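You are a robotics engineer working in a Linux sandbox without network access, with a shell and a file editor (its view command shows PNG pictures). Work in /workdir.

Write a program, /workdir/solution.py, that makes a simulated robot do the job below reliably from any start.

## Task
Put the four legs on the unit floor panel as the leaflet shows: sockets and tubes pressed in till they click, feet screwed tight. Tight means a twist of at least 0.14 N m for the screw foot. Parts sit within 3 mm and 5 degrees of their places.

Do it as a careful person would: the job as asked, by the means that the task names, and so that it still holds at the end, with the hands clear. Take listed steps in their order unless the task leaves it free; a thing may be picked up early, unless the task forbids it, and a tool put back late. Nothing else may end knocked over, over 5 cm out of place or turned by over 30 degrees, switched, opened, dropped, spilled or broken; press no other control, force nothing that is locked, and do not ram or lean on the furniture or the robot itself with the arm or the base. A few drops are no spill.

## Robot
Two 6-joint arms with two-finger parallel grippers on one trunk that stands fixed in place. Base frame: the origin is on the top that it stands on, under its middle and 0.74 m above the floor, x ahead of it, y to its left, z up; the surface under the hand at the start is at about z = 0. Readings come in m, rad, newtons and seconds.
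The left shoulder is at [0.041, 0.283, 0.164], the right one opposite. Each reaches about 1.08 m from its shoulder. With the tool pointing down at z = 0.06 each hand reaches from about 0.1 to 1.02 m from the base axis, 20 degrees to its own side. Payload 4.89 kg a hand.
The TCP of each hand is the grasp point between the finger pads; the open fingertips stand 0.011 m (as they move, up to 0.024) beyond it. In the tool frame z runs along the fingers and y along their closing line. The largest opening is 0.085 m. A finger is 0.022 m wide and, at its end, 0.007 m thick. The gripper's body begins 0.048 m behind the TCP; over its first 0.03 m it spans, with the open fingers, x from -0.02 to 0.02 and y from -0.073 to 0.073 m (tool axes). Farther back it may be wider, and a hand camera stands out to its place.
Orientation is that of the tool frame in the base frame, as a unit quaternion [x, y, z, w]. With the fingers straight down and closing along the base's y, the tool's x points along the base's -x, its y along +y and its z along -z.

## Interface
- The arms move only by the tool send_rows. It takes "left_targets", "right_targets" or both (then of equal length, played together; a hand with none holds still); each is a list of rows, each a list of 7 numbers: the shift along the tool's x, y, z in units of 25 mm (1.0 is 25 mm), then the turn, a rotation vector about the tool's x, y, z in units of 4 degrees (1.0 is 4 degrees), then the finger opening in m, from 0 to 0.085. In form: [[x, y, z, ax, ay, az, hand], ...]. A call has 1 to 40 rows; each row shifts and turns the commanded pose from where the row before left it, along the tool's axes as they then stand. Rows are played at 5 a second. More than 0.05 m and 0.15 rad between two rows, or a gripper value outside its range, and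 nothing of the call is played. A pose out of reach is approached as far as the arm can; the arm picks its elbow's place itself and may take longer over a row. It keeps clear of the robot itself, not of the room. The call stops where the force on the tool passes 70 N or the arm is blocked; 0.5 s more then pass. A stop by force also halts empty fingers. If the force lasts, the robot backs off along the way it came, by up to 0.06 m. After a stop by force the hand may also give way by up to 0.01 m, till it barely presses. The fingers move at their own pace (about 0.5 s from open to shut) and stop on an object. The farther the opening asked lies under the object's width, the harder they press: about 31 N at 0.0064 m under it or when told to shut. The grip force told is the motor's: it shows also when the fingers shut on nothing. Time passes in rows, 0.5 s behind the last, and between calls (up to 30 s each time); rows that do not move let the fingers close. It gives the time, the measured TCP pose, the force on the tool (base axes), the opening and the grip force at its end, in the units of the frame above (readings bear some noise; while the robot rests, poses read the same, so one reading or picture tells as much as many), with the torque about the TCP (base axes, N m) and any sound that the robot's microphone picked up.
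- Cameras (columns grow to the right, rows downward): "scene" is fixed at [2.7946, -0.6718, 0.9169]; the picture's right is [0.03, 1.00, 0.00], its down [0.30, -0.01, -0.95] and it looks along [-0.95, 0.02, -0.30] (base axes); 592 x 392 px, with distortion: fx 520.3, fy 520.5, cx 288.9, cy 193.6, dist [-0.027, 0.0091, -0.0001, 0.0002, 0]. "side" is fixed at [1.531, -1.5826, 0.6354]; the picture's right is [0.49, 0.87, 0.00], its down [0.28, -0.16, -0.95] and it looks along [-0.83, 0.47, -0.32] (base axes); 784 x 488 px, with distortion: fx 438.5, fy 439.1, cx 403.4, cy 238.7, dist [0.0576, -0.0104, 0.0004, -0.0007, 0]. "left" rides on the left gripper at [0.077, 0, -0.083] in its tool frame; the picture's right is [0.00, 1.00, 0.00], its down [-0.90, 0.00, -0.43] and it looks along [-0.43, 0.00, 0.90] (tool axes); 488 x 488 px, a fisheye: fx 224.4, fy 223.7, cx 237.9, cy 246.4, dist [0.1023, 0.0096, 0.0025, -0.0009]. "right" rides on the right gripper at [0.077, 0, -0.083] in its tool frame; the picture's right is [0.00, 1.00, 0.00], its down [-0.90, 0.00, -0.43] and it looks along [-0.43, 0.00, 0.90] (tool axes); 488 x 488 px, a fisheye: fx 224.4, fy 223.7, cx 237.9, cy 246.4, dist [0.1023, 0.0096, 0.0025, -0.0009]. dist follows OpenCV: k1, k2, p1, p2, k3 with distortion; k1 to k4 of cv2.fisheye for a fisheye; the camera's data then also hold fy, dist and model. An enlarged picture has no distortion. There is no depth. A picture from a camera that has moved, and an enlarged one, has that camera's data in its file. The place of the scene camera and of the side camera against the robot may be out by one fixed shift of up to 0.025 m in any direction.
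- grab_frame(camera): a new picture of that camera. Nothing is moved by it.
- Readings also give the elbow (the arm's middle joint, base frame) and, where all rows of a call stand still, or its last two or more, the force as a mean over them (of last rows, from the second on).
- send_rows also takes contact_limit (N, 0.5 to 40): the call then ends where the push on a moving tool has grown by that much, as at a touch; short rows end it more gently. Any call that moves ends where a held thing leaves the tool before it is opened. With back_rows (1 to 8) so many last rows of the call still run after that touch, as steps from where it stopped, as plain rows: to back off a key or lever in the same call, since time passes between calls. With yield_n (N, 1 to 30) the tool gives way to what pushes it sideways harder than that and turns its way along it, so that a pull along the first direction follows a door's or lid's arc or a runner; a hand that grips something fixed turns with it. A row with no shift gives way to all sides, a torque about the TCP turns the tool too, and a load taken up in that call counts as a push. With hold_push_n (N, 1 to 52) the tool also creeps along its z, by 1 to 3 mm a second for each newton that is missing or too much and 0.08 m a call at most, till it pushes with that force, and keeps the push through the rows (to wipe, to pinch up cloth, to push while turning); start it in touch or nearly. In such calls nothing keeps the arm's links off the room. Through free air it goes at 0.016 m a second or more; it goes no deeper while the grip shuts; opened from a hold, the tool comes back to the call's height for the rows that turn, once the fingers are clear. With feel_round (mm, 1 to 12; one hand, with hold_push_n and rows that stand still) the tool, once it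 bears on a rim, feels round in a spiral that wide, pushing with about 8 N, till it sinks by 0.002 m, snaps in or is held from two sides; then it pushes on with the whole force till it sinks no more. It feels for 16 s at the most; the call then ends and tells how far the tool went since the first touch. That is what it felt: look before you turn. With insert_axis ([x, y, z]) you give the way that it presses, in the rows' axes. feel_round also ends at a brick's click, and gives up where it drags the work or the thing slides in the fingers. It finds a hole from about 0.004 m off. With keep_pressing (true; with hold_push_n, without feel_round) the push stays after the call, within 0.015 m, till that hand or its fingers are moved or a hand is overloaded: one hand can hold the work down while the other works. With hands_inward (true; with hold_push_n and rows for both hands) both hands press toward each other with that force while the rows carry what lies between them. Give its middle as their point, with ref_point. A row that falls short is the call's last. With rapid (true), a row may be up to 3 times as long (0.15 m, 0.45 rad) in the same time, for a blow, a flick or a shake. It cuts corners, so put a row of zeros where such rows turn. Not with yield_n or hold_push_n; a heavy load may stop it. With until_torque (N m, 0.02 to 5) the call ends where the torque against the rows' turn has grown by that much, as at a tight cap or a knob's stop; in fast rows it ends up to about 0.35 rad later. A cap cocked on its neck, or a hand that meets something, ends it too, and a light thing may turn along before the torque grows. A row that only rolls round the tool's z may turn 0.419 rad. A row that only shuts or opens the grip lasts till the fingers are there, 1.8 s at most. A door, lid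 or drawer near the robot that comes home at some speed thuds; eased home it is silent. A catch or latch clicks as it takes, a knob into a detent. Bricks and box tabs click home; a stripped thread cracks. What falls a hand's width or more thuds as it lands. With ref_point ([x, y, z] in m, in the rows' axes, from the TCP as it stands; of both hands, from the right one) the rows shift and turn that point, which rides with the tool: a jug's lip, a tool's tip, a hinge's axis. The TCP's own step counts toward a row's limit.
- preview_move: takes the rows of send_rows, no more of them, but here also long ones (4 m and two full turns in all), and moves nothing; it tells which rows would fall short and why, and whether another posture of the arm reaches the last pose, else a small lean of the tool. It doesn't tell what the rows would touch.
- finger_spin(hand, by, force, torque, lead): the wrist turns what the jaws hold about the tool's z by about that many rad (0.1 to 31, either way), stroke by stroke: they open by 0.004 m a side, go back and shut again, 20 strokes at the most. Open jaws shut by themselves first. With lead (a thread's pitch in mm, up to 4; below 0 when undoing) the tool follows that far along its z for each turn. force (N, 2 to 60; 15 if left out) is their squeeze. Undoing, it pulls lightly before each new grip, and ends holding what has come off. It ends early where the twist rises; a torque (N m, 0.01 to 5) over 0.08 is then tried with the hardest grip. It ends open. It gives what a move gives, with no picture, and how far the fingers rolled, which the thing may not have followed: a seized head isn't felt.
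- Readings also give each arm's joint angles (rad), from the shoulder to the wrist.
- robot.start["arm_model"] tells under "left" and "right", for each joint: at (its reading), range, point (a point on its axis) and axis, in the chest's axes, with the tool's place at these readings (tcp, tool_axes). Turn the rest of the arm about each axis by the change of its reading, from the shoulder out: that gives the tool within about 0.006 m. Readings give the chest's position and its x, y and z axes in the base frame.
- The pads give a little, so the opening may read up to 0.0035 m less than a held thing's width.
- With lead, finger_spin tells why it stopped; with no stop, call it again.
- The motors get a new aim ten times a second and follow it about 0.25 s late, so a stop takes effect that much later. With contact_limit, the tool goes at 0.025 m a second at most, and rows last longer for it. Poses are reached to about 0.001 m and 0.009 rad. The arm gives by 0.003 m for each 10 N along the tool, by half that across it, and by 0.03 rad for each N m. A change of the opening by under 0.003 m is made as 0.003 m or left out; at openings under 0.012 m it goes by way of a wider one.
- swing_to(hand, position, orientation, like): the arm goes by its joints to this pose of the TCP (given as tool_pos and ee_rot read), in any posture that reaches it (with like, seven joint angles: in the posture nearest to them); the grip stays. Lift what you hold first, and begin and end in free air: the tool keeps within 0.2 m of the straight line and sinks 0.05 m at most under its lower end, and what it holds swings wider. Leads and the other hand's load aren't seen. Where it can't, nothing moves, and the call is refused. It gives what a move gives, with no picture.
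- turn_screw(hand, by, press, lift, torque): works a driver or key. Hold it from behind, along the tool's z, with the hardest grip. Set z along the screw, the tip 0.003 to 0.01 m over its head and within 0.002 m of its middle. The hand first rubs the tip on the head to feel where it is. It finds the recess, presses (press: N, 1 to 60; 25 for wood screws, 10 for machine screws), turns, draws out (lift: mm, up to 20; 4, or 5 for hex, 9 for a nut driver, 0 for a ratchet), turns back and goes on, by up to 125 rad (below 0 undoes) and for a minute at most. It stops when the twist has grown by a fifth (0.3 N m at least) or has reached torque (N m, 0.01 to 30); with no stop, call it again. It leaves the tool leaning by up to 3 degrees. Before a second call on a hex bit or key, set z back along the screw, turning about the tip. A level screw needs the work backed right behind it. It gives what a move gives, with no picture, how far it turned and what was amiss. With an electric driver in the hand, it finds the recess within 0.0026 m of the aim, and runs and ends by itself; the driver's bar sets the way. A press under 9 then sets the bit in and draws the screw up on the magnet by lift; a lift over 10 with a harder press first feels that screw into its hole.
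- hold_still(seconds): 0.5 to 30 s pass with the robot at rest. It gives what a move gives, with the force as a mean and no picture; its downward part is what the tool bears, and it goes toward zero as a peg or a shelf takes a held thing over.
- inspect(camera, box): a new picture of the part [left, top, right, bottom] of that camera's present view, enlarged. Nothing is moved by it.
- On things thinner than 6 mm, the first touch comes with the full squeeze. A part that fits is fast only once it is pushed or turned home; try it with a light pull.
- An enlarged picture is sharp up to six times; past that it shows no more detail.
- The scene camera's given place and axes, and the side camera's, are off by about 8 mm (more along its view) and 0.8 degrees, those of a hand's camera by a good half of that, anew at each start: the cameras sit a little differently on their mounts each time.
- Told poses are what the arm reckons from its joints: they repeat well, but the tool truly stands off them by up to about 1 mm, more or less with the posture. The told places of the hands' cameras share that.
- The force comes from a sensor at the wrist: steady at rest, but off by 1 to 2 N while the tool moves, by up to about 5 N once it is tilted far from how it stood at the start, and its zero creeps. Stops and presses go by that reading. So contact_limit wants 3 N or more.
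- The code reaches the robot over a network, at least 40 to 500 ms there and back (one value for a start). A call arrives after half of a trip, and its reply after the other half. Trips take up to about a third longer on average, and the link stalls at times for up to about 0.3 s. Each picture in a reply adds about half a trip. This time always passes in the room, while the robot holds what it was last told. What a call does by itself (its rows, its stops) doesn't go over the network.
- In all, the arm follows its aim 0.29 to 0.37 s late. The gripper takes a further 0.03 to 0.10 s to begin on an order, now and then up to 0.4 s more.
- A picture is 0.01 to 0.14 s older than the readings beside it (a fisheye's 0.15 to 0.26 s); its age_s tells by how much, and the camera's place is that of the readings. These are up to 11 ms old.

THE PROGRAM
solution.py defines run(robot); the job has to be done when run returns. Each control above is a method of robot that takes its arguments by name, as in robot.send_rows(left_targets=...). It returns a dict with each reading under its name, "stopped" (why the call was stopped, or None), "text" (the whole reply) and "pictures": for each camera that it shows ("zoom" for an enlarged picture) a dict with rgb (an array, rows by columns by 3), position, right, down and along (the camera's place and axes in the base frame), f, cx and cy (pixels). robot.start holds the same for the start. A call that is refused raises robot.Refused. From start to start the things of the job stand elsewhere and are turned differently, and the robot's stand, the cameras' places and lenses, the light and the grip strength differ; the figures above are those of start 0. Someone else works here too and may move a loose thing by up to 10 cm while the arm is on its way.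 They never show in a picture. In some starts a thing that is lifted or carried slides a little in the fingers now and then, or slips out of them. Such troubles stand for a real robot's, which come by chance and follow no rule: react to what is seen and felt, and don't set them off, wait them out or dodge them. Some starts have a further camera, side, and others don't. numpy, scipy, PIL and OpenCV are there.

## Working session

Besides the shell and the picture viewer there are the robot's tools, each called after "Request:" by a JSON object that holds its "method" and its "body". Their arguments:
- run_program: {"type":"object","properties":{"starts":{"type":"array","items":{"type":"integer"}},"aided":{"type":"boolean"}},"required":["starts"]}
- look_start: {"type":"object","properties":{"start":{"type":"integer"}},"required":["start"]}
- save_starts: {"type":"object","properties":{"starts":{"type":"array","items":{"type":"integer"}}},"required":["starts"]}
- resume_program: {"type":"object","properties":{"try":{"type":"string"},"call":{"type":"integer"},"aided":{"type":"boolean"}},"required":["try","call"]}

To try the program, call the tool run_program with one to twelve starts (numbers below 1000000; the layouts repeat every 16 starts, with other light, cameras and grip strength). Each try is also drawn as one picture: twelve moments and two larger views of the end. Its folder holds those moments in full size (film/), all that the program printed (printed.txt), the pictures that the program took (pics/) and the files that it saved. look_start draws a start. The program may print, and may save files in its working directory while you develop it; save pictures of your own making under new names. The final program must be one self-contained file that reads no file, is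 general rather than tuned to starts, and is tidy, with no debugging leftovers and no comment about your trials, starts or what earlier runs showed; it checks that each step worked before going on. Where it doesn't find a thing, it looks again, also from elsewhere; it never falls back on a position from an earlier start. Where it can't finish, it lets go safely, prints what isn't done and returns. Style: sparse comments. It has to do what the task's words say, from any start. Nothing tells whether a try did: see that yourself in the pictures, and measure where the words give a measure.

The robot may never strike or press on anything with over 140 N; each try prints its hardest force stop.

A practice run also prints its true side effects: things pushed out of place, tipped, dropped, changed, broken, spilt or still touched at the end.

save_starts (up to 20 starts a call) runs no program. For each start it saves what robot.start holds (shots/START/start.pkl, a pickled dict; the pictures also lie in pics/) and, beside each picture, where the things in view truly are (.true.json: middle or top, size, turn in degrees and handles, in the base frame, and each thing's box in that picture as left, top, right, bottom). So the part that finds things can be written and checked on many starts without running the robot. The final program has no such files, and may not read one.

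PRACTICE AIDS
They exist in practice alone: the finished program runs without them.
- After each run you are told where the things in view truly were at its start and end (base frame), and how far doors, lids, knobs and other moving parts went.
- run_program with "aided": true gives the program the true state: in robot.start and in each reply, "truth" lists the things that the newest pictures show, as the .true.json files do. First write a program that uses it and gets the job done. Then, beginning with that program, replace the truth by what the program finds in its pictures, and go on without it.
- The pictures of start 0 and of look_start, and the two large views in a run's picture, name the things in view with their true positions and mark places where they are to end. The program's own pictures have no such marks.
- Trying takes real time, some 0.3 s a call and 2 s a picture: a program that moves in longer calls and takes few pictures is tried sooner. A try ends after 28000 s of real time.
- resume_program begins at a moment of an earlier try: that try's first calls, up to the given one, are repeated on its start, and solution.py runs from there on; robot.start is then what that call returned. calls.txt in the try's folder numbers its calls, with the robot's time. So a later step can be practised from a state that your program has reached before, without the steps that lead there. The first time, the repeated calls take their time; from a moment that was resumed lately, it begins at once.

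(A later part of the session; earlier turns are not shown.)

View /workdir/v/scenes.jpg

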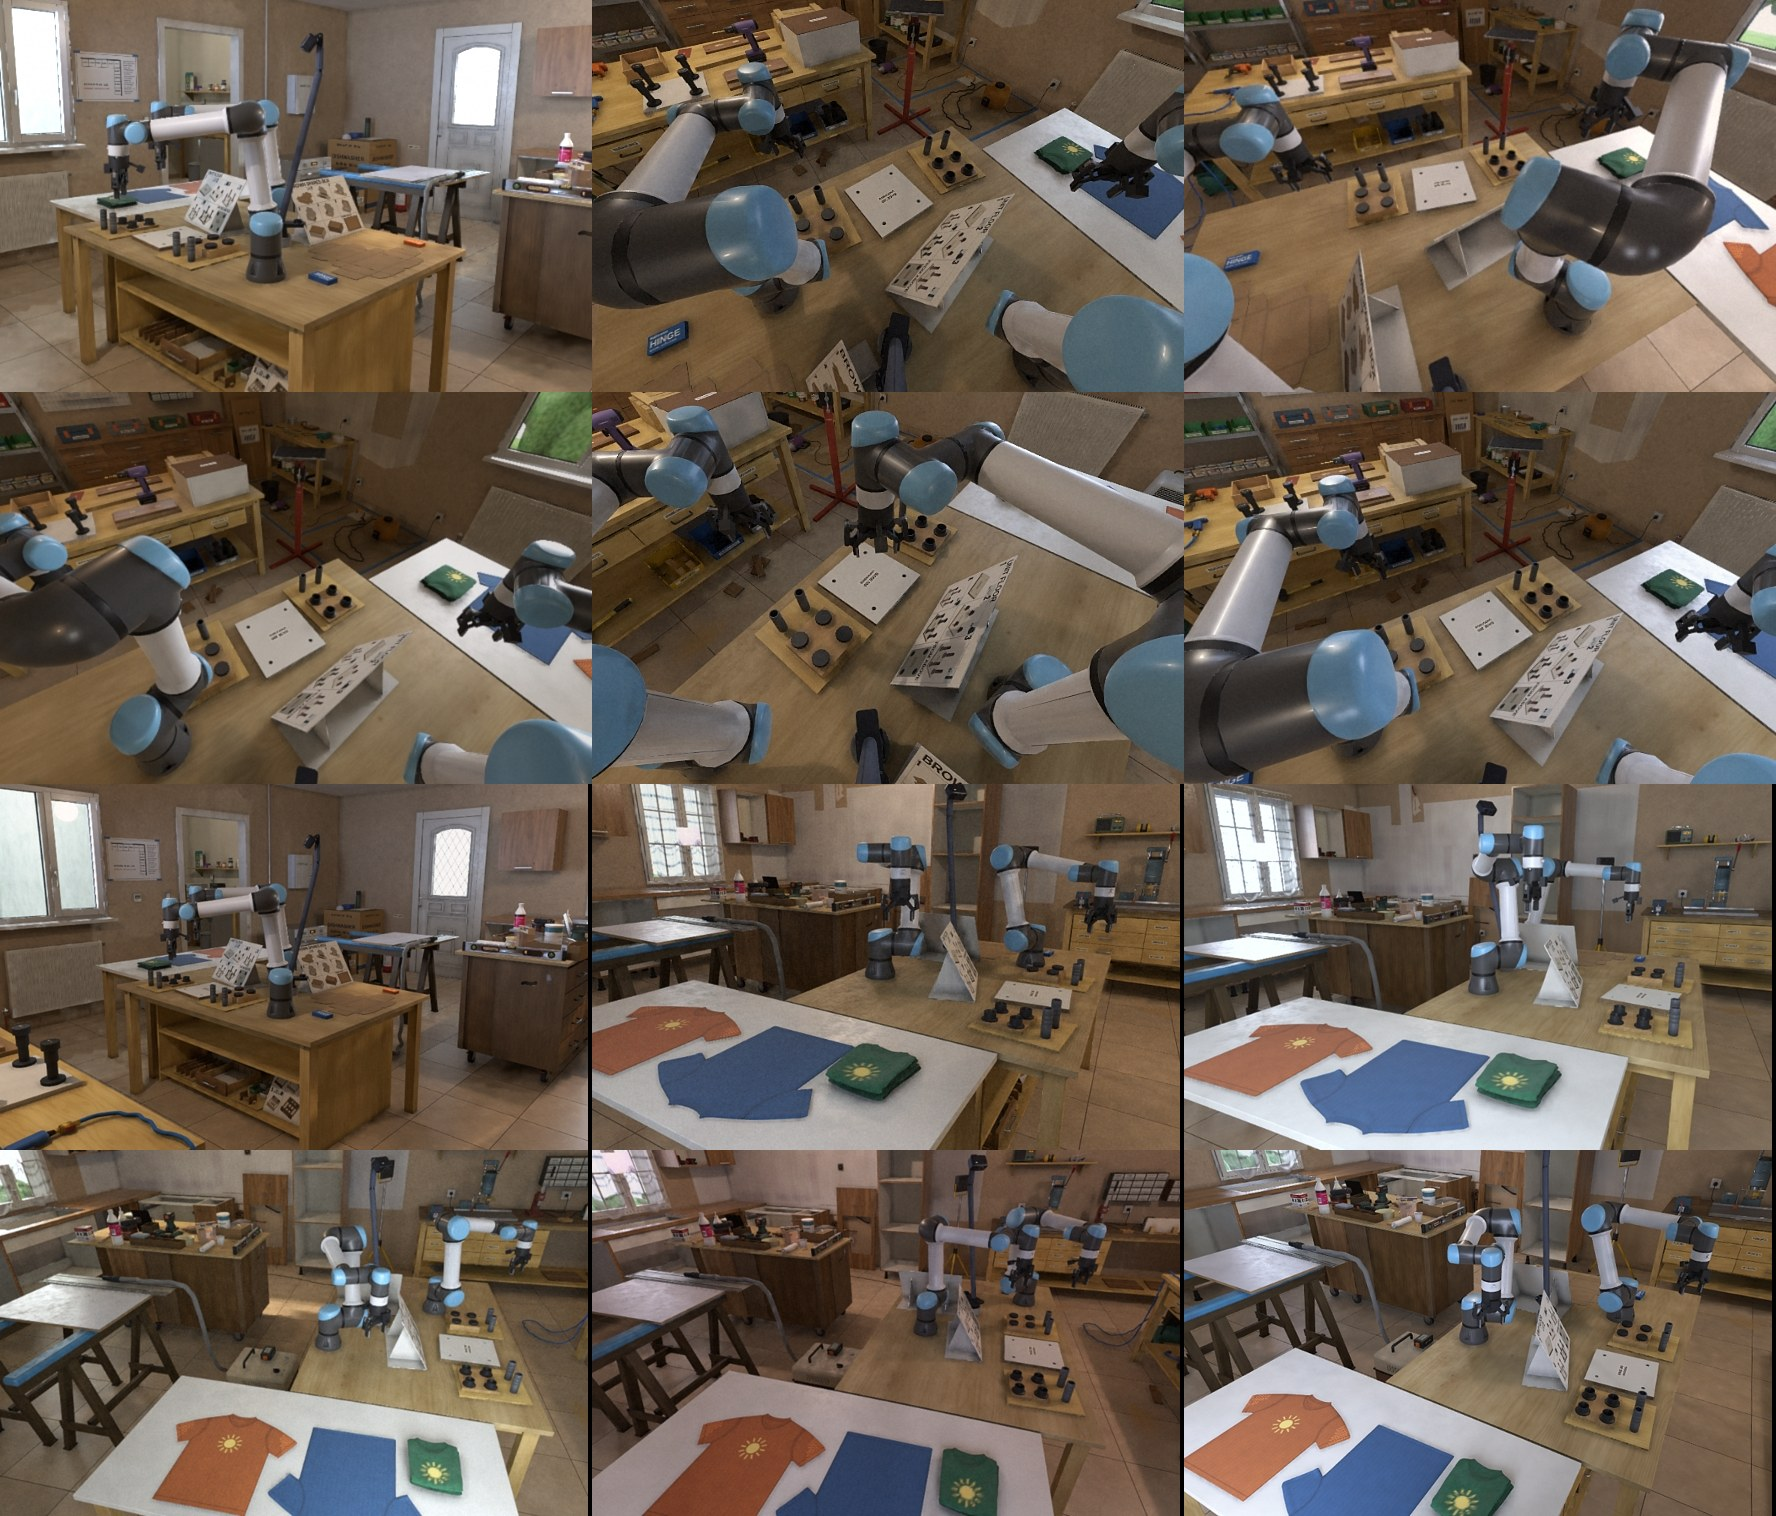

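```bash
cd /workdir; cat > solution.py <<'EOF'
import numpy as np, cv2, pickle, time
from scipy.spatial.transform import Rotation as Rot

def down(yaw=0.0, pitch=0.0):
    R0=np.array([[-1,0,0],[0,1,0],[0,0,-1.]])
    return Rot.from_euler('z',yaw).as_matrix()@R0@Rot.from_euler('y',pitch).as_matrix()

def run(robot):
    st={'r':robot.start}
    def pose(h):
        r=st['r']; return np.array(r[h+'_tool_pos']),Rot.from_quat(r[h+'_ee_rot']).as_matrix()
    def move(h,p1,R1,g=0.085,step=0.03):
        p,R=pose(h)
        rv=Rot.from_matrix(R.T@R1).as_rotvec()
        n=int(max(np.ceil(np.linalg.norm(p1-p)/step),np.ceil(np.linalg.norm(rv)/0.12),1))
        rows=[];Rc=R.copy()
        for i in range(n):
            rows.append(list(Rc.T@(p1-p)/n/0.025)+list(np.degrees(rv/n)/4)+[g])
            Rc=Rc@Rot.from_rotvec(rv/n).as_matrix()
        t=time.time()
        st['r']=robot.send_rows(**{h+'_targets':rows})
        print('move',h,np.round(p1,4),time.time()-t,list(st['r']['pictures']))
        print(st['r']['text'])
    print(robot.start.keys(), [a for a in dir(robot) if not a.startswith('_')])
    T=robot.start['truth']; print(T)
    move('left',np.array([0.5,0.45,0.35]),down())
    # leaflet: faces roughly toward yaw 52
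    n=np.array([np.cos(np.radians(52)),np.sin(np.radians(52)),0])
    c=np.array([0.298,-0.334,0])
    move('right',c+n*0.33+[0,0,0.30],down(np.radians(52),0.0))
    move('right',c+n*0.22+[0,0,0.27],down(np.radians(52),0.6))
    r=robot.inspect(camera='right',box=[100,20,388,290]); print(r['text'], {k:v for k,v in r['pictures']['zoom'].items() if k!='rgb'}, r['pictures']['zoom']['rgb'].shape)
    move('right',c+n*0.30+[0,0,0.30],down(np.radians(52),0.0))
    move('right',np.array([0.74,-0.395,0.2]),down(np.radians(36),0.0))
    r=robot.inspect(camera='right',box=[140,60,340,260]); print(r['text'])
    move('right',np.array([0.673,-0.382,0.10]),down(np.radians(36),0.0))
    r=robot.inspect(camera='right',box=[160,120,320,280]); print(r['text'])
    move('right',np.array([0.673,-0.382,0.20]),down(np.radians(36),0.0))
    move('right',np.array([0.828,-0.271,0.16]),down(np.radians(36),0.0))
    r=robot.inspect(camera='right',box=[160,120,320,280]); print(r['text'])
    move('right',np.array([0.6,-0.2,0.25]),down(np.radians(36),0.0))
    move('left',np.array([0.359,0.054,0.2]),down(np.radians(45),0.0))
    r=robot.inspect(camera='left',box=[120,60,360,300]); print(r['text'])
    r=robot.inspect(camera='side',box=[560,260,690,340]); print(r['text'])
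    r=robot.inspect(camera='scene',box=[300,160,380,245]); print(r['text'])
EOF
```

```text
(no output)
```

Request:
{"method": "run_program", "body": {"starts": [0], "aided": true}}

```text
start 0: the program ran to its end; ended at 26 s after 17 calls; force stops 0; side effects: none; picture: runs/003_start0/film.png
truly, at the start (base frame, m): unit floor panel middle [0.522, -0.13, 0.009], turned 129.0 degrees; leg socket middle [0.732, -0.463, 0.032], turned 126.0 degrees; leg tube middle [0.886, -0.353, 0.059], turned 126.0 degrees; screw foot middle [0.293, -0.011, 0.037], turned 135.0 degrees; leg socket middle [0.673, -0.382, 0.032], turned 126.0 degrees; leg tube middle [0.428, 0.124, 0.059], turned 135.0 degrees; screw foot middle [0.223, 0.06, 0.037], turned 135.0 degrees; leg socket middle [0.806, -0.41, 0.032], turned 126.0 degrees; leg tube middle [0.828, -0.271, 0.059], turned 126.0 degrees; screw foot middle [0.359, 0.054, 0.037], turned 135.0 degrees; leg socket middle [0.748, -0.328, 0.032], turned 126.0 degrees; leg tube middle [0.357, 0.194, 0.059], turned 135.0 degrees; screw foot middle [0.288, 0.125, 0.037], turned 135.0 degrees; unit floor leaflet middle [0.298, -0.334, 0.133], turned 142.0 degrees; unit floor parts board middle [0.329, 0.095, 0.023], turned 135.0 degrees; unit floor parts board middle [0.784, -0.364, 0.013], turned 126.0 degrees
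truly, at the end (base frame, m): unit floor panel middle [0.522, -0.13, 0.009], turned 129.0 degrees; leg socket middle [0.732, -0.463, 0.032], turned 126.0 degrees; leg tube middle [0.886, -0.353, 0.059], turned 126.0 degrees; screw foot middle [0.293, -0.011, 0.037], turned 135.0 degrees; leg socket middle [0.673, -0.382, 0.032], turned 126.0 degrees; leg tube middle [0.428, 0.124, 0.059], turned 135.0 degrees; screw foot middle [0.223, 0.06, 0.037], turned 135.0 degrees; leg socket middle [0.806, -0.41, 0.032], turned 126.0 degrees; leg tube middle [0.828, -0.271, 0.059], turned 126.0 degrees; screw foot middle [0.359, 0.054, 0.037], turned 135.0 degrees; leg socket middle [0.748, -0.328, 0.032], turned 126.0 degrees; leg tube middle [0.357, 0.194, 0.059], turned 135.0 degrees; screw foot middle [0.288, 0.125, 0.037], turned 135.0 degrees; unit floor parts board middle [0.329, 0.095, 0.023], turned 135.0 degrees; unit floor leaflet middle [0.323, -0.305, 0.133], turned 134.0 degrees; unit floor parts board middle [0.784, -0.364, 0.013], turned 126.0 degrees
717, 1.546, 1.571, -0.375]
left_elbow: [-0.005, 0.387, 0.583]
right_tool_pos: [0.8278, -0.2704, 0.1607]
right_ee_rot: [-0.311, 0.95, -0.002, 0.001]
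right_force: [-0.3, -0.5, 0.6]
right_ft_torque: [0.06, -0.06, 0.01]
right_gripper_width: 0.0851
right_grip_force: 0.2
right_joint angles: [0.021, 0.738, 0.0, 1.028, 1.768, 1.574, -0.613]
right_elbow: [0.346, -0.4068, 0.479]
right joints allow a turn about the tool's z of: [3.665, -2.443]
the right upper arm leant on something, up to 8 N
chest position: [0.0, -0.0, 0.164]
chest axes: [[1.0, 0.0001, 0.0001], [-0.0001, 1.0, -0.0001], [-0.0001, 0.0001, 1.0]]
2.74 times; it has an f, cx and cy of its own
move right [ 0.6  -0.2   0.25] 1.7856757640838623 []
time_s: 21.8
left_tool_pos: [0.4997, 0.4495, 0.3501]
left_ee_rot: [0.0, 1.0, 0.0, 0.0]
left_force: [0.4, -0.5, -0.2]
left_ft_torque: [0.06, 0.07, 0.01]
left_gripper_width: 0.0851
left_grip_force: 0.0
left_joint angles: [-0.377, -0.171, 0.0, 1.717, 1.546, 1.571, -0.375]
left_elbow: [-0.005, 0.387, 0.583]
right_tool_pos: [0.5996, -0.2007, 0.2491]
right_ee_rot: [-0.308, 0.951, -0.001, -0.001]
right_force: [0.1, 0.0, 0.5]
right_ft_torque: [0.01, 0.02, 0.0]
right_gripper_width: 0.0851
right_grip_force: 0.1
right_joint angles: [0.155, 0.202, 0.0, 1.597, 1.799, 1.574, -0.471]
right_elbow: [0.1441, -0.4, 0.58]
right joints allow a turn about the tool's z of: [3.491, -2.443]
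the right upper arm leant on something, up to 8 N
chest position: [0.0, -0.0, 0.164]
chest axes: [[1.0, 0.0, 0.0], [0.0, 1.0, 0.0], [0.0, 0.0, 1.0]]
move left [0.359 0.054 0.2  ] 1.5436632633209229 []
time_s: 25.6
left_tool_pos: [0.359, 0.0544, 0.2]
left_ee_rot: [-0.384, 0.923, 0.001, -0.001]
left_force: [-0.2, -0.5, -0.1]
left_ft_torque: [0.05, 0.0, 0.0]
left_gripper_width: 0.0851
left_grip_force: 0.1
left_joint angles: [0.597, -0.024, 0.0, 1.977, 1.951, 1.569, 1.386]
left_elbow: [0.0481, 0.4199, 0.589]
right_tool_pos: [0.5998, -0.2007, 0.2491]
right_ee_rot: [-0.308, 0.951, -0.001, -0.002]
right_force: [-0.1, 0.4, 0.4]
right_ft_torque: [-0.04, -0.02, 0.0]
right_gripper_width: 0.0851
right_grip_force: 0.1
right_joint angles: [0.155, 0.204, 0.0, 1.595, 1.796, 1.573, -0.473]
right_elbow: [0.1441, -0.4, 0.58]
left joints allow a turn about the tool's z of: [4.363, -1.571]
chest position: [0.0, -0.0, 0.164]
chest axes: [[1.0, 0.0, 0.0], [0.0, 1.0, 0.0], [0.0, 0.0, 1.0]]
1.57 times; it has an f, cx and cy of its own
6.15 times; it has an f, cx and cy of its own
4.61 times; it has an f, cx and cy of its own
```

```bash
cd /workdir; ls runs/003_start0 runs/003_start0/pics runs/003_start0/film; cat runs/003_start0/calls.txt; head -c 5500 runs/003_start0/printed.txt | tail -c 4000;  grep -n -E "^move|leant|right_joint|right_elbow" runs/003_start0/printed.txt; head -c 900 runs/003_start0/printed.txt
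```

```text
runs/003_start0:
calls.txt
film
film.png
pics
printed.txt
solution.py

runs/003_start0/film:
00_0s.png
01_0s.png
02_5s.png
03_5s.png
04_13s.png
05_13s.png
06_19s.png
07_19s.png
08_26s.png
09_26s.png
10_26s.png
11_26s.png

runs/003_start0/pics:
000_left.json
000_left.png
000_right.json
000_right.png
000_scene.json
000_scene.png
000_side.json
000_side.png
005_zoom.json
005_zoom.png
009_zoom.json
009_zoom.png
011_zoom.json
011_zoom.png
015_zoom.json
015_zoom.png
019_zoom.json
019_zoom.png
020_zoom.json
020_zoom.png
021_zoom.json
021_zoom.png
1 2.6 s send_rows
2 5.0 s send_rows
3 6.9 s send_rows
4 7.0 s inspect
5 8.9 s send_rows
6 12.6 s send_rows
7 12.7 s inspect
8 14.6 s send_rows
9 14.7 s inspect
10 16.4 s send_rows
11 19.0 s send_rows
12 19.1 s inspect
13 21.8 s send_rows
14 25.6 s send_rows
15 25.8 s inspect
16 26.0 s inspect
17 26.2 s inspect
, 'yaw': 126.0, 'tilt': 0, 'foot_top_z': [0.011, 0.053]}, {'name': 'leg tube', 'centre': [0.828, -0.271, 0.059], 'size': [0.032, 0.03, 0.1], 'yaw': 126.0, 'tilt': 0, 'foot_top_z': [0.009, 0.109]}, {'name': 'screw foot', 'centre': [0.359, 0.054, 0.037], 'size': [0.054, 0.054, 0.048], 'yaw': 135.0, 'tilt': 0, 'foot_top_z': [0.013, 0.061]}, {'name': 'leg socket', 'centre': [0.748, -0.328, 0.032], 'size': [0.058, 0.058, 0.042], 'yaw': 126.0, 'tilt': 0, 'foot_top_z': [0.011, 0.053]}, {'name': 'leg tube', 'centre': [0.357, 0.194, 0.059], 'size': [0.032, 0.03, 0.1], 'yaw': 135.0, 'tilt': 0, 'foot_top_z': [0.009, 0.109]}, {'name': 'screw foot', 'centre': [0.288, 0.125, 0.037], 'size': [0.054, 0.054, 0.048], 'yaw': 135.0, 'tilt': 0, 'foot_top_z': [0.013, 0.061]}, {'name': 'unit floor leaflet', 'centre': [0.298, -0.334, 0.133], 'size': [0.42, 0.193, 0.265], 'yaw': 142.0, 'tilt': 0, 'foot_top_z': [0.0, 0.265]}, {'name': 'unit floor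 parts board', 'centre': [0.329, 0.095, 0.023], 'size': [0.25, 0.3, 0.045], 'yaw': 135.0, 'tilt': 0, 'foot_top_z': [0.0, 0.045]}, {'name': 'unit floor parts board', 'centre': [0.784, -0.364, 0.013], 'size': [0.25, 0.3, 0.025], 'yaw': 126.0, 'tilt': 0, 'foot_top_z': [0.0, 0.025]}]
move left [0.5  0.45 0.35] 1.1385498046875 []
time_s: 2.6
left_tool_pos: [0.4995, 0.4497, 0.3502]
left_ee_rot: [0.0, 1.0, -0.001, 0.001]
left_force: [0.1, -0.3, -0.4]
left_ft_torque: [0.04, 0.02, 0.02]
left_gripper_width: 0.0851
left_grip_force: 0.1
left_joint angles: [-0.379, -0.171, 0.0, 1.719, 1.546, 1.567, -0.377]
left_elbow: [-0.005, 0.387, 0.583]
right_tool_pos: [0.529, -0.1878, 0.3377]
right_ee_rot: [0.0, 1.0, 0.0, 0.0]
right_force: [0.0, -0.2, -0.1]
right_ft_torque: [0.03, 0.0, 0.0]
right_gripper_width: 0.0851
right_grip_force: 0.1
right_joint angles: [0.201, 0.033, 0.0, 1.562, 1.593, 1.571, 0.201]
right_elbow: [0.0719, -0.4101, 0.589]
left joints allow a turn about the tool's z of: [2.618, -3.316]
chest position: [0.0, -0.0, 0.164]
chest axes: [[1.0, 0.0001, 0.0], [-0.0001, 1.0, 0.0], [0.0, 0.0, 1.0]]
move right [ 0.5012 -0.074   0.3   ] 1.0794780254364014 []
time_s: 5.0
left_tool_pos: [0.4997, 0.4496, 0.3502]
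left_ee_rot: [0.0, 1.0, 0.0, 0.0]
left_force: [0.6, -0.9, -0.5]
left_ft_torque: [0.12, 0.1, 0.0]
left_gripper_width: 0.0851
left_grip_force: 0.0
left_joint angles: [-0.377, -0.171, 0.0, 1.717, 1.548, 1.571, -0.375]
left_elbow: [-0.005, 0.387, 0.583]
right_tool_pos: [0.5011, -0.0743, 0.2998]
right_ee_rot: [-0.438, 0.899, -0.001, -0.001]
right_force: [0.4, -0.5, 0.4]
right_ft_torque: [0.07, 0.04, 0.0]
right_gripper_width: 0.0851
right_grip_force: 0.1
right_joint angles: [0.424, 0.131, 0.0, 1.552, 1.681, 1.574, -0.483]
right_elbow: [0.1078, -0.3911, 0.5848]
right joints allow a turn about the tool's z of: [3.491, -2.443]
chest position: [0.0, -0.0, 0.164]
chest axes: [[1.0, 0.0, 0.0], [0.0, 1.0, 0.0], [0.0, 0.0, 1.0]]
move right [ 0.4334 -0.1606  0.27  ] 1.1695911884307861 []
time_s: 6.9
left_tool_pos: [0.4997, 0.4495, 0.3502]
left_ee_rot: [0.0, 1.0, 0.0, 0.0]
left_force: [0.1, -0.6, 0.0]
left_ft_torque: [0.08, 0.02, 0.01]
left_gripper_width: 0.0851
left_grip_force: 0.1
left_joint angles: [-0.377, -0.171, 0.0, 1.717, 1.548, 1.571, -0.375]
left_elbow: [-0.005, 0.387, 0.583]
right_tool_pos: [0.4341, -0.1595, 0.2712]
right_ee_rot: [-0.419, 0.86, -0.128, -0.262]
right_force: [2.3, -0.2, 0.7]
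right_ft_torque: [0.08, 0.22, -0.11]
right_gripper_width: 0.0851
right_grip_force: 0.1
right_joint angles: [0.445, 0.23, 0.0, 1.48, 1.168, 1.822, -0.389]
right_elbow: [0.1441, -0.372, 0.578]
right joints allow a turn about the tool's z of: [3.316, -2.618]
chest position: [0.0, -0.0, 0.164]
chest axes: [[1.0, 0.0, 0.0], [0.0, 1.0, 0.0], [0.0, 0.0, 1.0]]
1.13 times; it has an f, cx and cy of its own {'position': array([ 0.4229, -0.1735,  0.383 ]), 'right': array([-7.87e-01,  6.17e-01, -2.00e-04]), 'down': array([ 0.6102,  0.7782, -0.1482]), 'along': array([-0.0912, -0.1168, -0.989 ]), 'f': 254.5, 'cx': 230.5, 'cy': 410.5, 'age_s': 0.233} (4881:dict_keys(['stopped', 'text', 'time_s', 'left_tool_pos', 'left_ee_rot', 'left_force', 'left_ft_torque', 'left_gripper_width', 'left_grip_force', 'left_joint angles', 'left_elbow', 'right_tool_pos', 'right_ee_rot', 'right_force', 'right_ft_torque', 'right_gripper_width', 'right_grip_force', 'right_joint angles', 'right_elbow', 'chest position', 'chest axes', 'truth', 'pictures', 'arm_model']) ['Refused', 'start']
3:move left [0.5  0.45 0.35] 1.1385498046875 []
19:right_joint angles: [0.201, 0.033, 0.0, 1.562, 1.593, 1.571, 0.201]
20:right_elbow: [0.0719, -0.4101, 0.589]
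24:move right [ 0.5012 -0.074   0.3   ] 1.0794780254364014 []
40:right_joint angles: [0.424, 0.131, 0.0, 1.552, 1.681, 1.574, -0.483]
41:right_elbow: [0.1078, -0.3911, 0.5848]
45:move right [ 0.4334 -0.1606  0.27  ] 1.1695911884307861 []
61:right_joint angles: [0.445, 0.23, 0.0, 1.48, 1.168, 1.822, -0.389]
62:right_elbow: [0.1441, -0.372, 0.578]
67:move right [ 0.4827 -0.0976  0.3   ] 1.166083812713623 []
83:right_joint angles: [0.398, 0.065, 0.0, 1.625, 1.677, 1.573, -0.513]
84:right_elbow: [0.0819, -0.4028, 0.588]
88:move right [ 0.74  -0.395  0.2  ] 2.567363739013672 []
104:right_joint angles: [-0.162, 0.459, 0.0, 1.379, 1.841, 1.567, -0.791]
105:right_elbow: [0.2471, -0.4439, 0.545]
110:move right [ 0.673 -0.382  0.1  ] 1.198652744293213 []
126:right_joint angles: [-0.157, 0.41, 0.0, 1.73, 2.14, 1.571, -0.784]
127:right_elbow: [0.2278, -0.4398, 0.5541]
132:move right [ 0.673 -0.382  0.2  ] 1.0914051532745361 []
148:right_joint angles: [-0.159, 0.309, 0.0, 1.593, 1.901, 1.571, -0.785]
149:right_elbow: [0.188, -0.4332, 0.5689]
153:move right [ 0.828 -0.271  0.16 ] 1.5341031551361084 []
169:right_joint angles: [0.021, 0.738, 0.0, 1.028, 1.768, 1.574, -0.613]
170:right_elbow: [0.346, -0.4068, 0.479]
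172:the right upper arm leant on something, up to 8 N
176:move right [ 0.6  -0.2   0.25] 1.7856757640838623 []
192:right_joint angles: [0.155, 0.202, 0.0, 1.597, 1.799, 1.574, -0.471]
193:right_elbow: [0.1441, -0.4, 0.58]
195:the right upper arm leant on something, up to 8 N
198:move left [0.359 0.054 0.2  ] 1.5436632633209229 []
214:right_joint angles: [0.155, 0.204, 0.0, 1.595, 1.796, 1.573, -0.473]
215:right_elbow: [0.1441, -0.4, 0.58]
dict_keys(['stopped', 'text', 'time_s', 'left_tool_pos', 'left_ee_rot', 'left_force', 'left_ft_torque', 'left_gripper_width', 'left_grip_force', 'left_joint angles', 'left_elbow', 'right_tool_pos', 'right_ee_rot', 'right_force', 'right_ft_torque', 'right_gripper_width', 'right_grip_force', 'right_joint angles', 'right_elbow', 'chest position', 'chest axes', 'truth', 'pictures', 'arm_model']) ['Refused', 'start']
[{'name': 'unit floor panel', 'centre': [0.522, -0.13, 0.009], 'size': [0.264, 0.282, 0.018], 'yaw': 129.0, 'tilt': 0, 'foot_top_z': [0.0, 0.018]}, {'name': 'leg socket', 'centre': [0.732, -0.463, 0.032], 'size': [0.058, 0.058, 0.042], 'yaw': 126.0, 'tilt': 0, 'foot_top_z': [0.011, 0.053]}, {'name': 'leg tube', 'centre': [0.886, -0.353, 0.059], 'size': [0.032, 0.03, 0.1], 'yaw': 126.0, 'tilt': 0, 'foot_top_z': [0.009, 0.109]}, {'name': 'screw foot', 'centre': [0.293, -0.011, 0.03
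```

View /workdir/runs/003_start0/film.png

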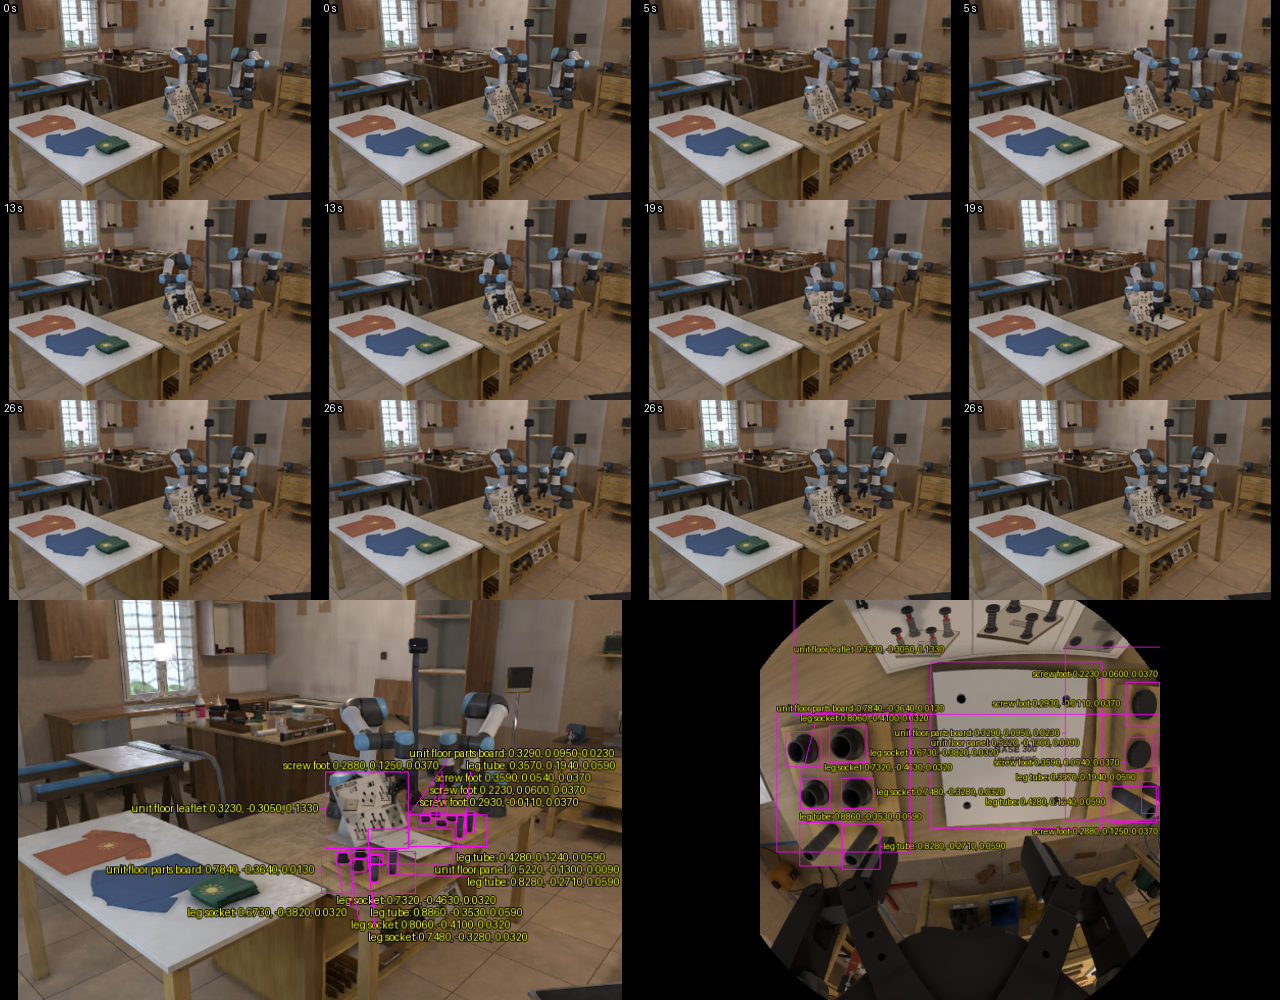

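```bash
cd /workdir; cat > mont.py <<'EOF'
import sys
from PIL import Image
def mont(files,out,cols=3,size=None):
    ims=[Image.open(f).convert('RGB') for f in files]
    if size: ims=[i.resize((size,int(size*i.height/i.width)),Image.LANCZOS) for i in ims]
    w=max(i.width for i in ims);h=max(i.height for i in ims)
    rows=(len(ims)+cols-1)//cols
    m=Image.new('RGB',(w*cols,h*rows))
    for k,i in enumerate(ims): m.paste(i,(w*(k%cols),h*(k//cols)))
    m.save(out,quality=90)
if __name__=='__main__':
    mont(sys.argv[4:],sys.argv[1],int(sys.argv[2]),int(sys.argv[3]) or None)
EOF
python3 mont.py v/m.jpg 3 0 runs/003_start0/pics/*zoom.png; for f in runs/003_start0/pics/*zoom.json; do cat $f; echo; done
```

```text
{"position": [0.4229, -0.1735, 0.383], "right": [-0.787, 0.617, -0.0002], "down": [0.6102, 0.7782, -0.1482], "along": [-0.0912, -0.1168, -0.989], "f": 254.5, "cx": 230.5, "cy": 410.5, "age_s": 0.233}
{"position": [0.6774, -0.4403, 0.2828], "right": [-0.5864, 0.81, -0.0021], "down": [0.7288, 0.5286, 0.4352], "along": [0.3536, 0.2536, -0.9004], "f": 435.1, "cx": 238.0, "cy": 458.6, "age_s": 0.227}
{"position": [0.6101, -0.4264, 0.1837], "right": [-0.5866, 0.8099, 0.0021], "down": [0.7318, 0.5291, 0.4295], "along": [0.3467, 0.2535, -0.9031], "f": 614.0, "cx": 236.9, "cy": 389.7, "age_s": 0.22}
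{"position": [0.7654, -0.3161, 0.244], "right": [-0.5928, 0.8054, -0.0023], "down": [0.7268, 0.5362, 0.4293], "along": [0.347, 0.2528, -0.9032], "f": 614.0, "cx": 236.9, "cy": 389.7, "age_s": 0.212}
{"position": [0.3051, 0.0009, 0.2829], "right": [-0.7089, 0.7052, 0.0018], "down": [0.6381, 0.6404, 0.4276], "along": [0.3005, 0.3042, -0.9039], "f": 353.4, "cx": 238.8, "cy": 388.4, "age_s": 0.239}
{"position": [1.531, -1.5826, 0.6354], "right": [0.4903, 0.8715, 0.0], "down": [0.276, -0.1553, -0.9485], "along": [-0.8267, 0.4651, -0.3166], "f": 2698.0, "cx": -949.3, "cy": -128.1, "age_s": 0.111}
{"position": [2.7946, -0.6718, 0.9169], "right": [0.0261, 0.9997, 0.0], "down": [0.3004, -0.0078, -0.9538], "along": [-0.9535, 0.0249, -0.3005], "f": 2400.5, "cx": 60.0, "cy": 155.0, "age_s": 0.113}
```

View /workdir/v/m.jpg

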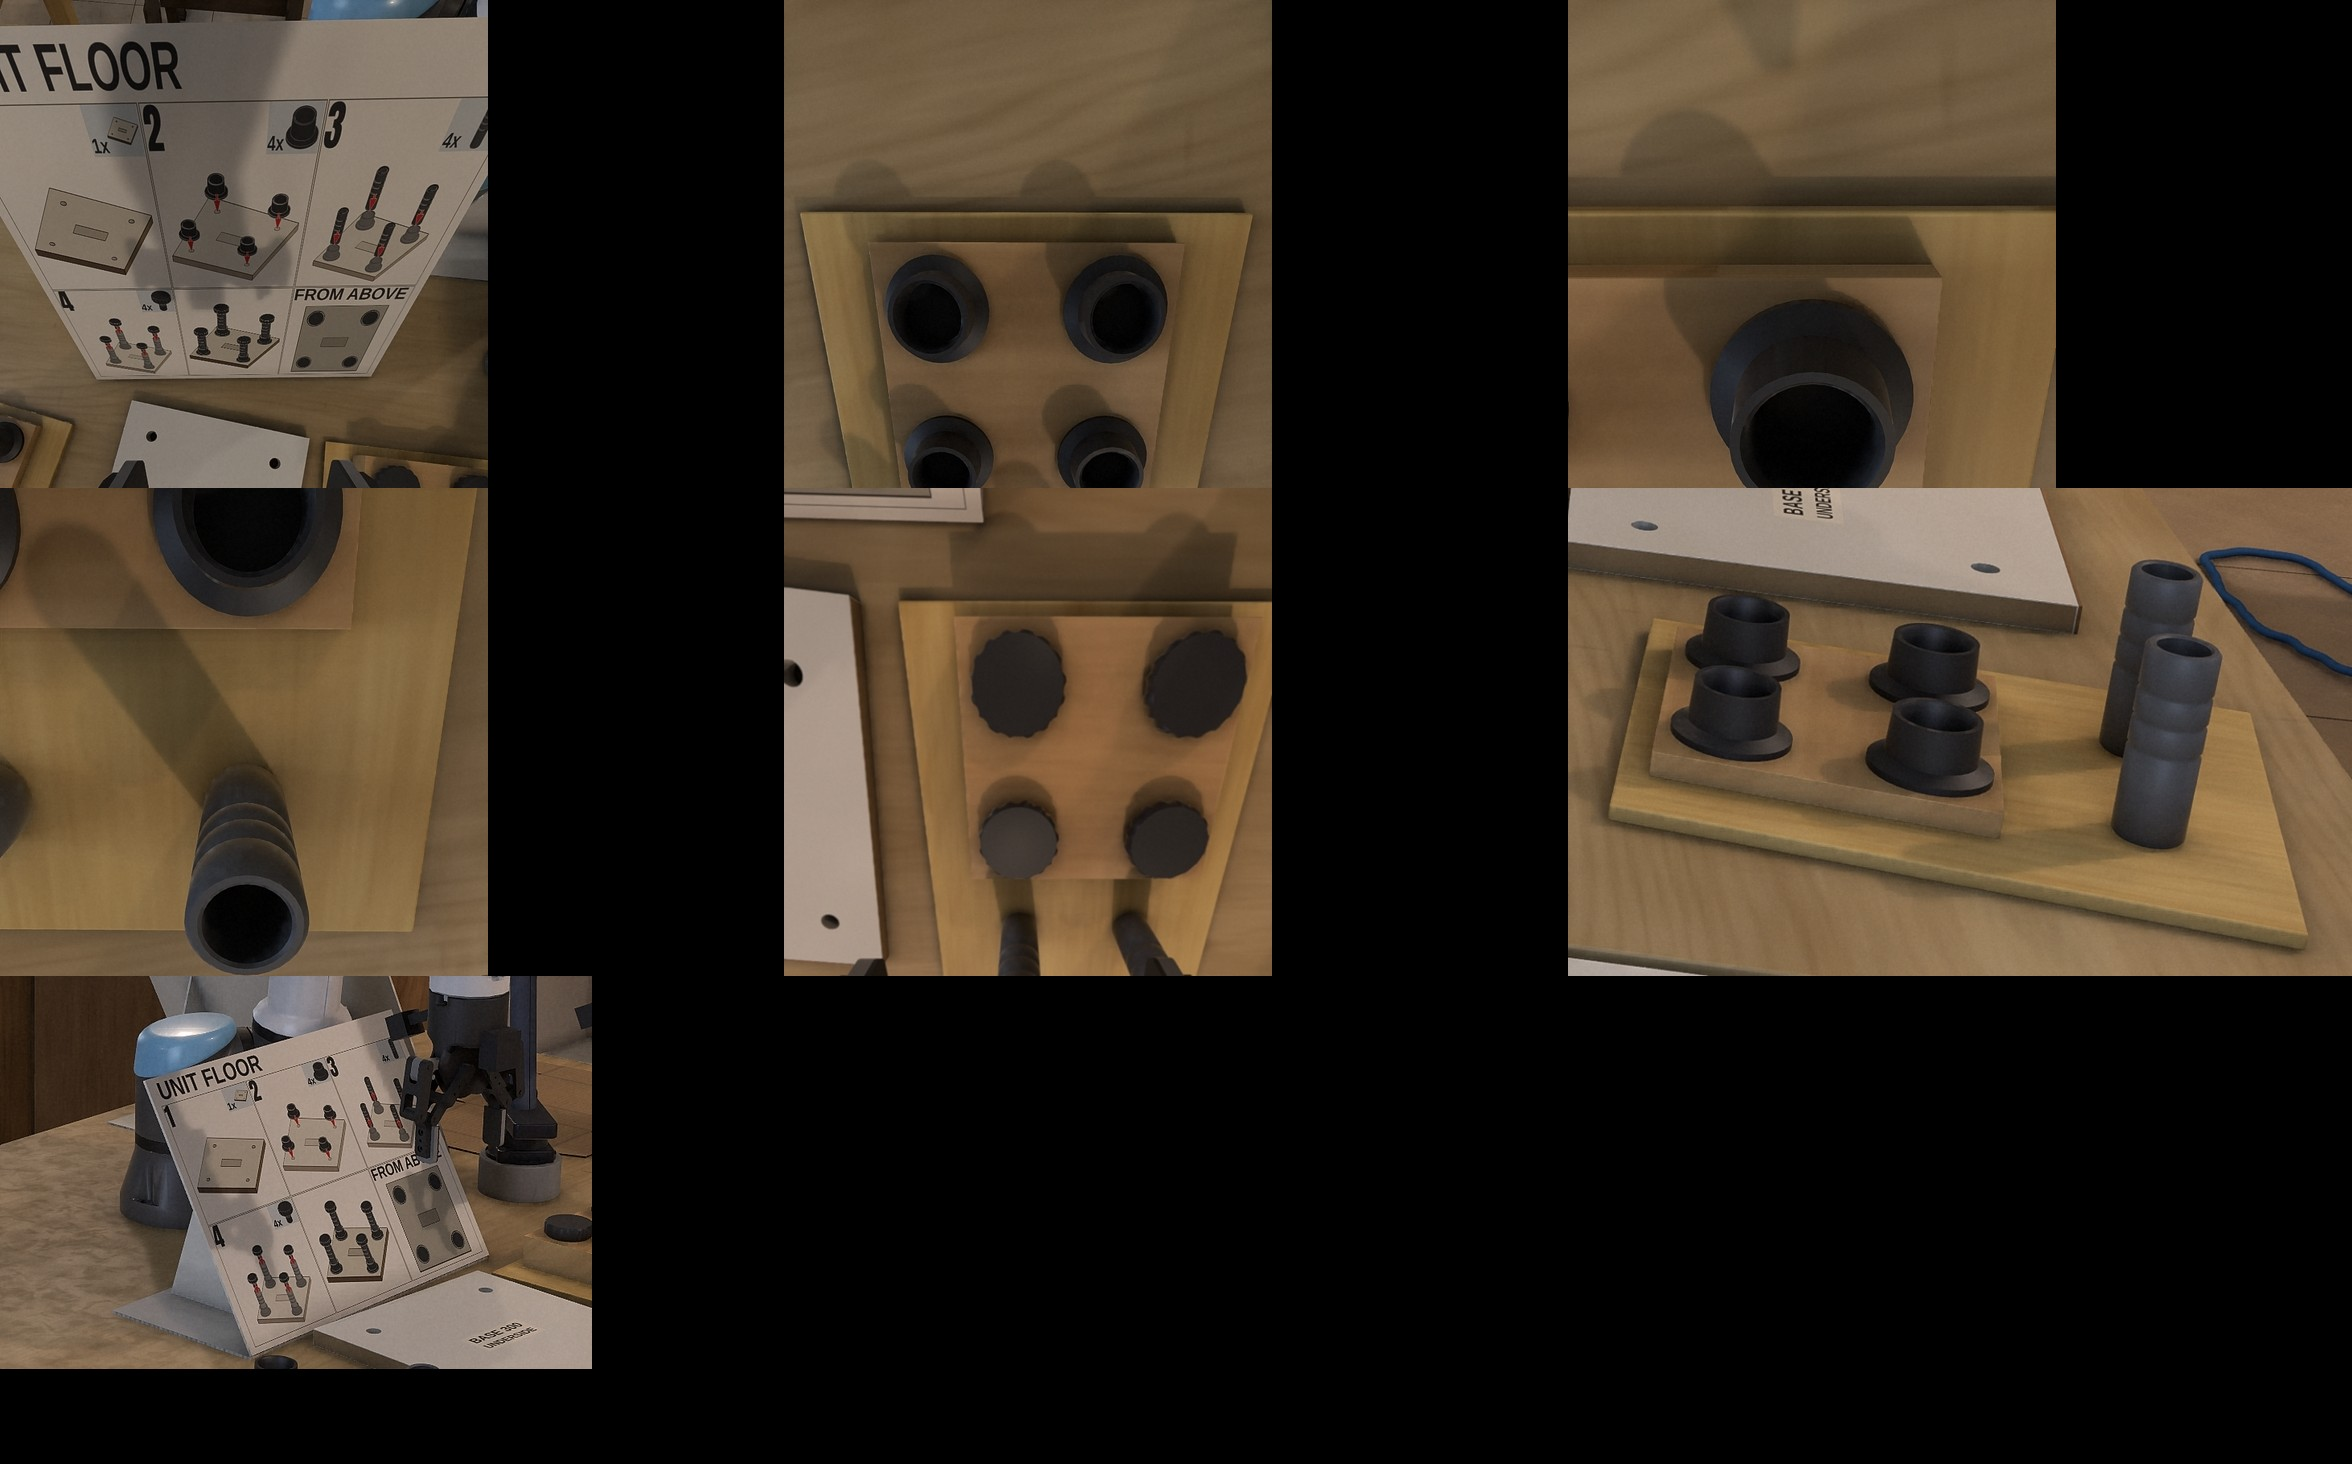

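```bash
cd /workdir; cat > tl.py <<'EOF'
import pickle,json,glob,numpy as np,cv2
from PIL import Image
def truth(s):
    T={}
    for f in glob.glob(f'/workdir/shots/{s}/pics/*.true.json'):
        for t in json.load(open(f))['things']:
            T[(t['name'],tuple(t['centre']))]=t
    return list(T.values())
def start(s): return pickle.load(open(f'/workdir/shots/{s}/start.pkl','rb'))
def load(f):
    f=f.replace('.png','').replace('.json','')
    d=json.load(open(f+'.json'))
    for k in ('position','right','down','along','dist'):
        if k in d: d[k]=np.array(d[k],float)
    d['rgb']=np.array(Image.open(f+'.png').convert('RGB'))
    return d
def project(c,P):
    P=np.asarray(P,float)-c['position']
    x,y,z=P@c['right'],P@c['down'],P@c['along']
    fy=c.get('fy',c['f'])
    if c.get('model')=='fisheye':
        r=np.hypot(x,y)+1e-12;th=np.arctan2(r,z);k=c['dist'];t2=th*th
        s=th*(1+t2*(k[0]+t2*(k[1]+t2*(k[2]+t2*k[3]))))/r
        return np.stack([c['f']*x*s+c['cx'],fy*y*s+c['cy']],-1)
    x=x/z;y=y/z
    if c.get('model')=='radial':
        k=c['dist'];r2=x*x+y*y;s=1+k[0]*r2+k[1]*r2*r2
        x,y=x*s+2*k[2]*x*y+k[3]*(r2+2*x*x),y*s+k[2]*(r2+2*y*y)+2*k[3]*x*y
    return np.stack([c['f']*x+c['cx'],fy*y+c['cy']],-1)
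EOF
cat > t1.py <<'EOF'
from tl import *
def leaf(t,top=-0.038):
    a=np.radians(t['yaw']);u=np.array([np.cos(a),np.sin(a),0]);n=np.array([np.sin(a),-np.cos(a),0])
    c=np.array(t['centre'])*[1,1,0]
    return [c+n*0.0965-u*0.21,c+n*0.0965+u*0.21,c+n*top+u*0.21+[0,0,.265],c+n*top-u*0.21+[0,0,.265]],[c+n*a+u*b for a,b in[(.0965,-.21),(.0965,.21),(-.0965,.21),(-.0965,-.21)]]
ims=[]
for s,cam in [(8,'scene'),(13,'scene'),(9,'right'),(13,'side'),(15,'right'),(12,'right')]:
    c=start(s)['pictures'][cam];t=[t for t in truth(s) if 'leaf' in t['name']][0]
    im=cv2.resize(c['rgb'],None,fx=3,fy=3,interpolation=cv2.INTER_CUBIC)
    allp=[]
    for Q in leaf(t):
        pts=np.concatenate([np.linspace(Q[i],Q[(i+1)%4],20) for i in range(4)])
        p=(project(c,pts)+.5)*3-.5;allp.append(p)
        cv2.polylines(im,[p.astype(np.int32)],True,(255,0,0),1)
    p=np.concatenate(allp);m=np.clip(p.mean(0),300,np.array(im.shape[1::-1])-300).astype(int)
    ims.append(im[m[1]-300:m[1]+300,m[0]-300:m[0]+300])
Image.fromarray(np.vstack([np.hstack(ims[:3]),np.hstack(ims[3:])])).save('v/m.jpg',quality=90)
EOF
python3 t1.py
```

```text
(no output)
```

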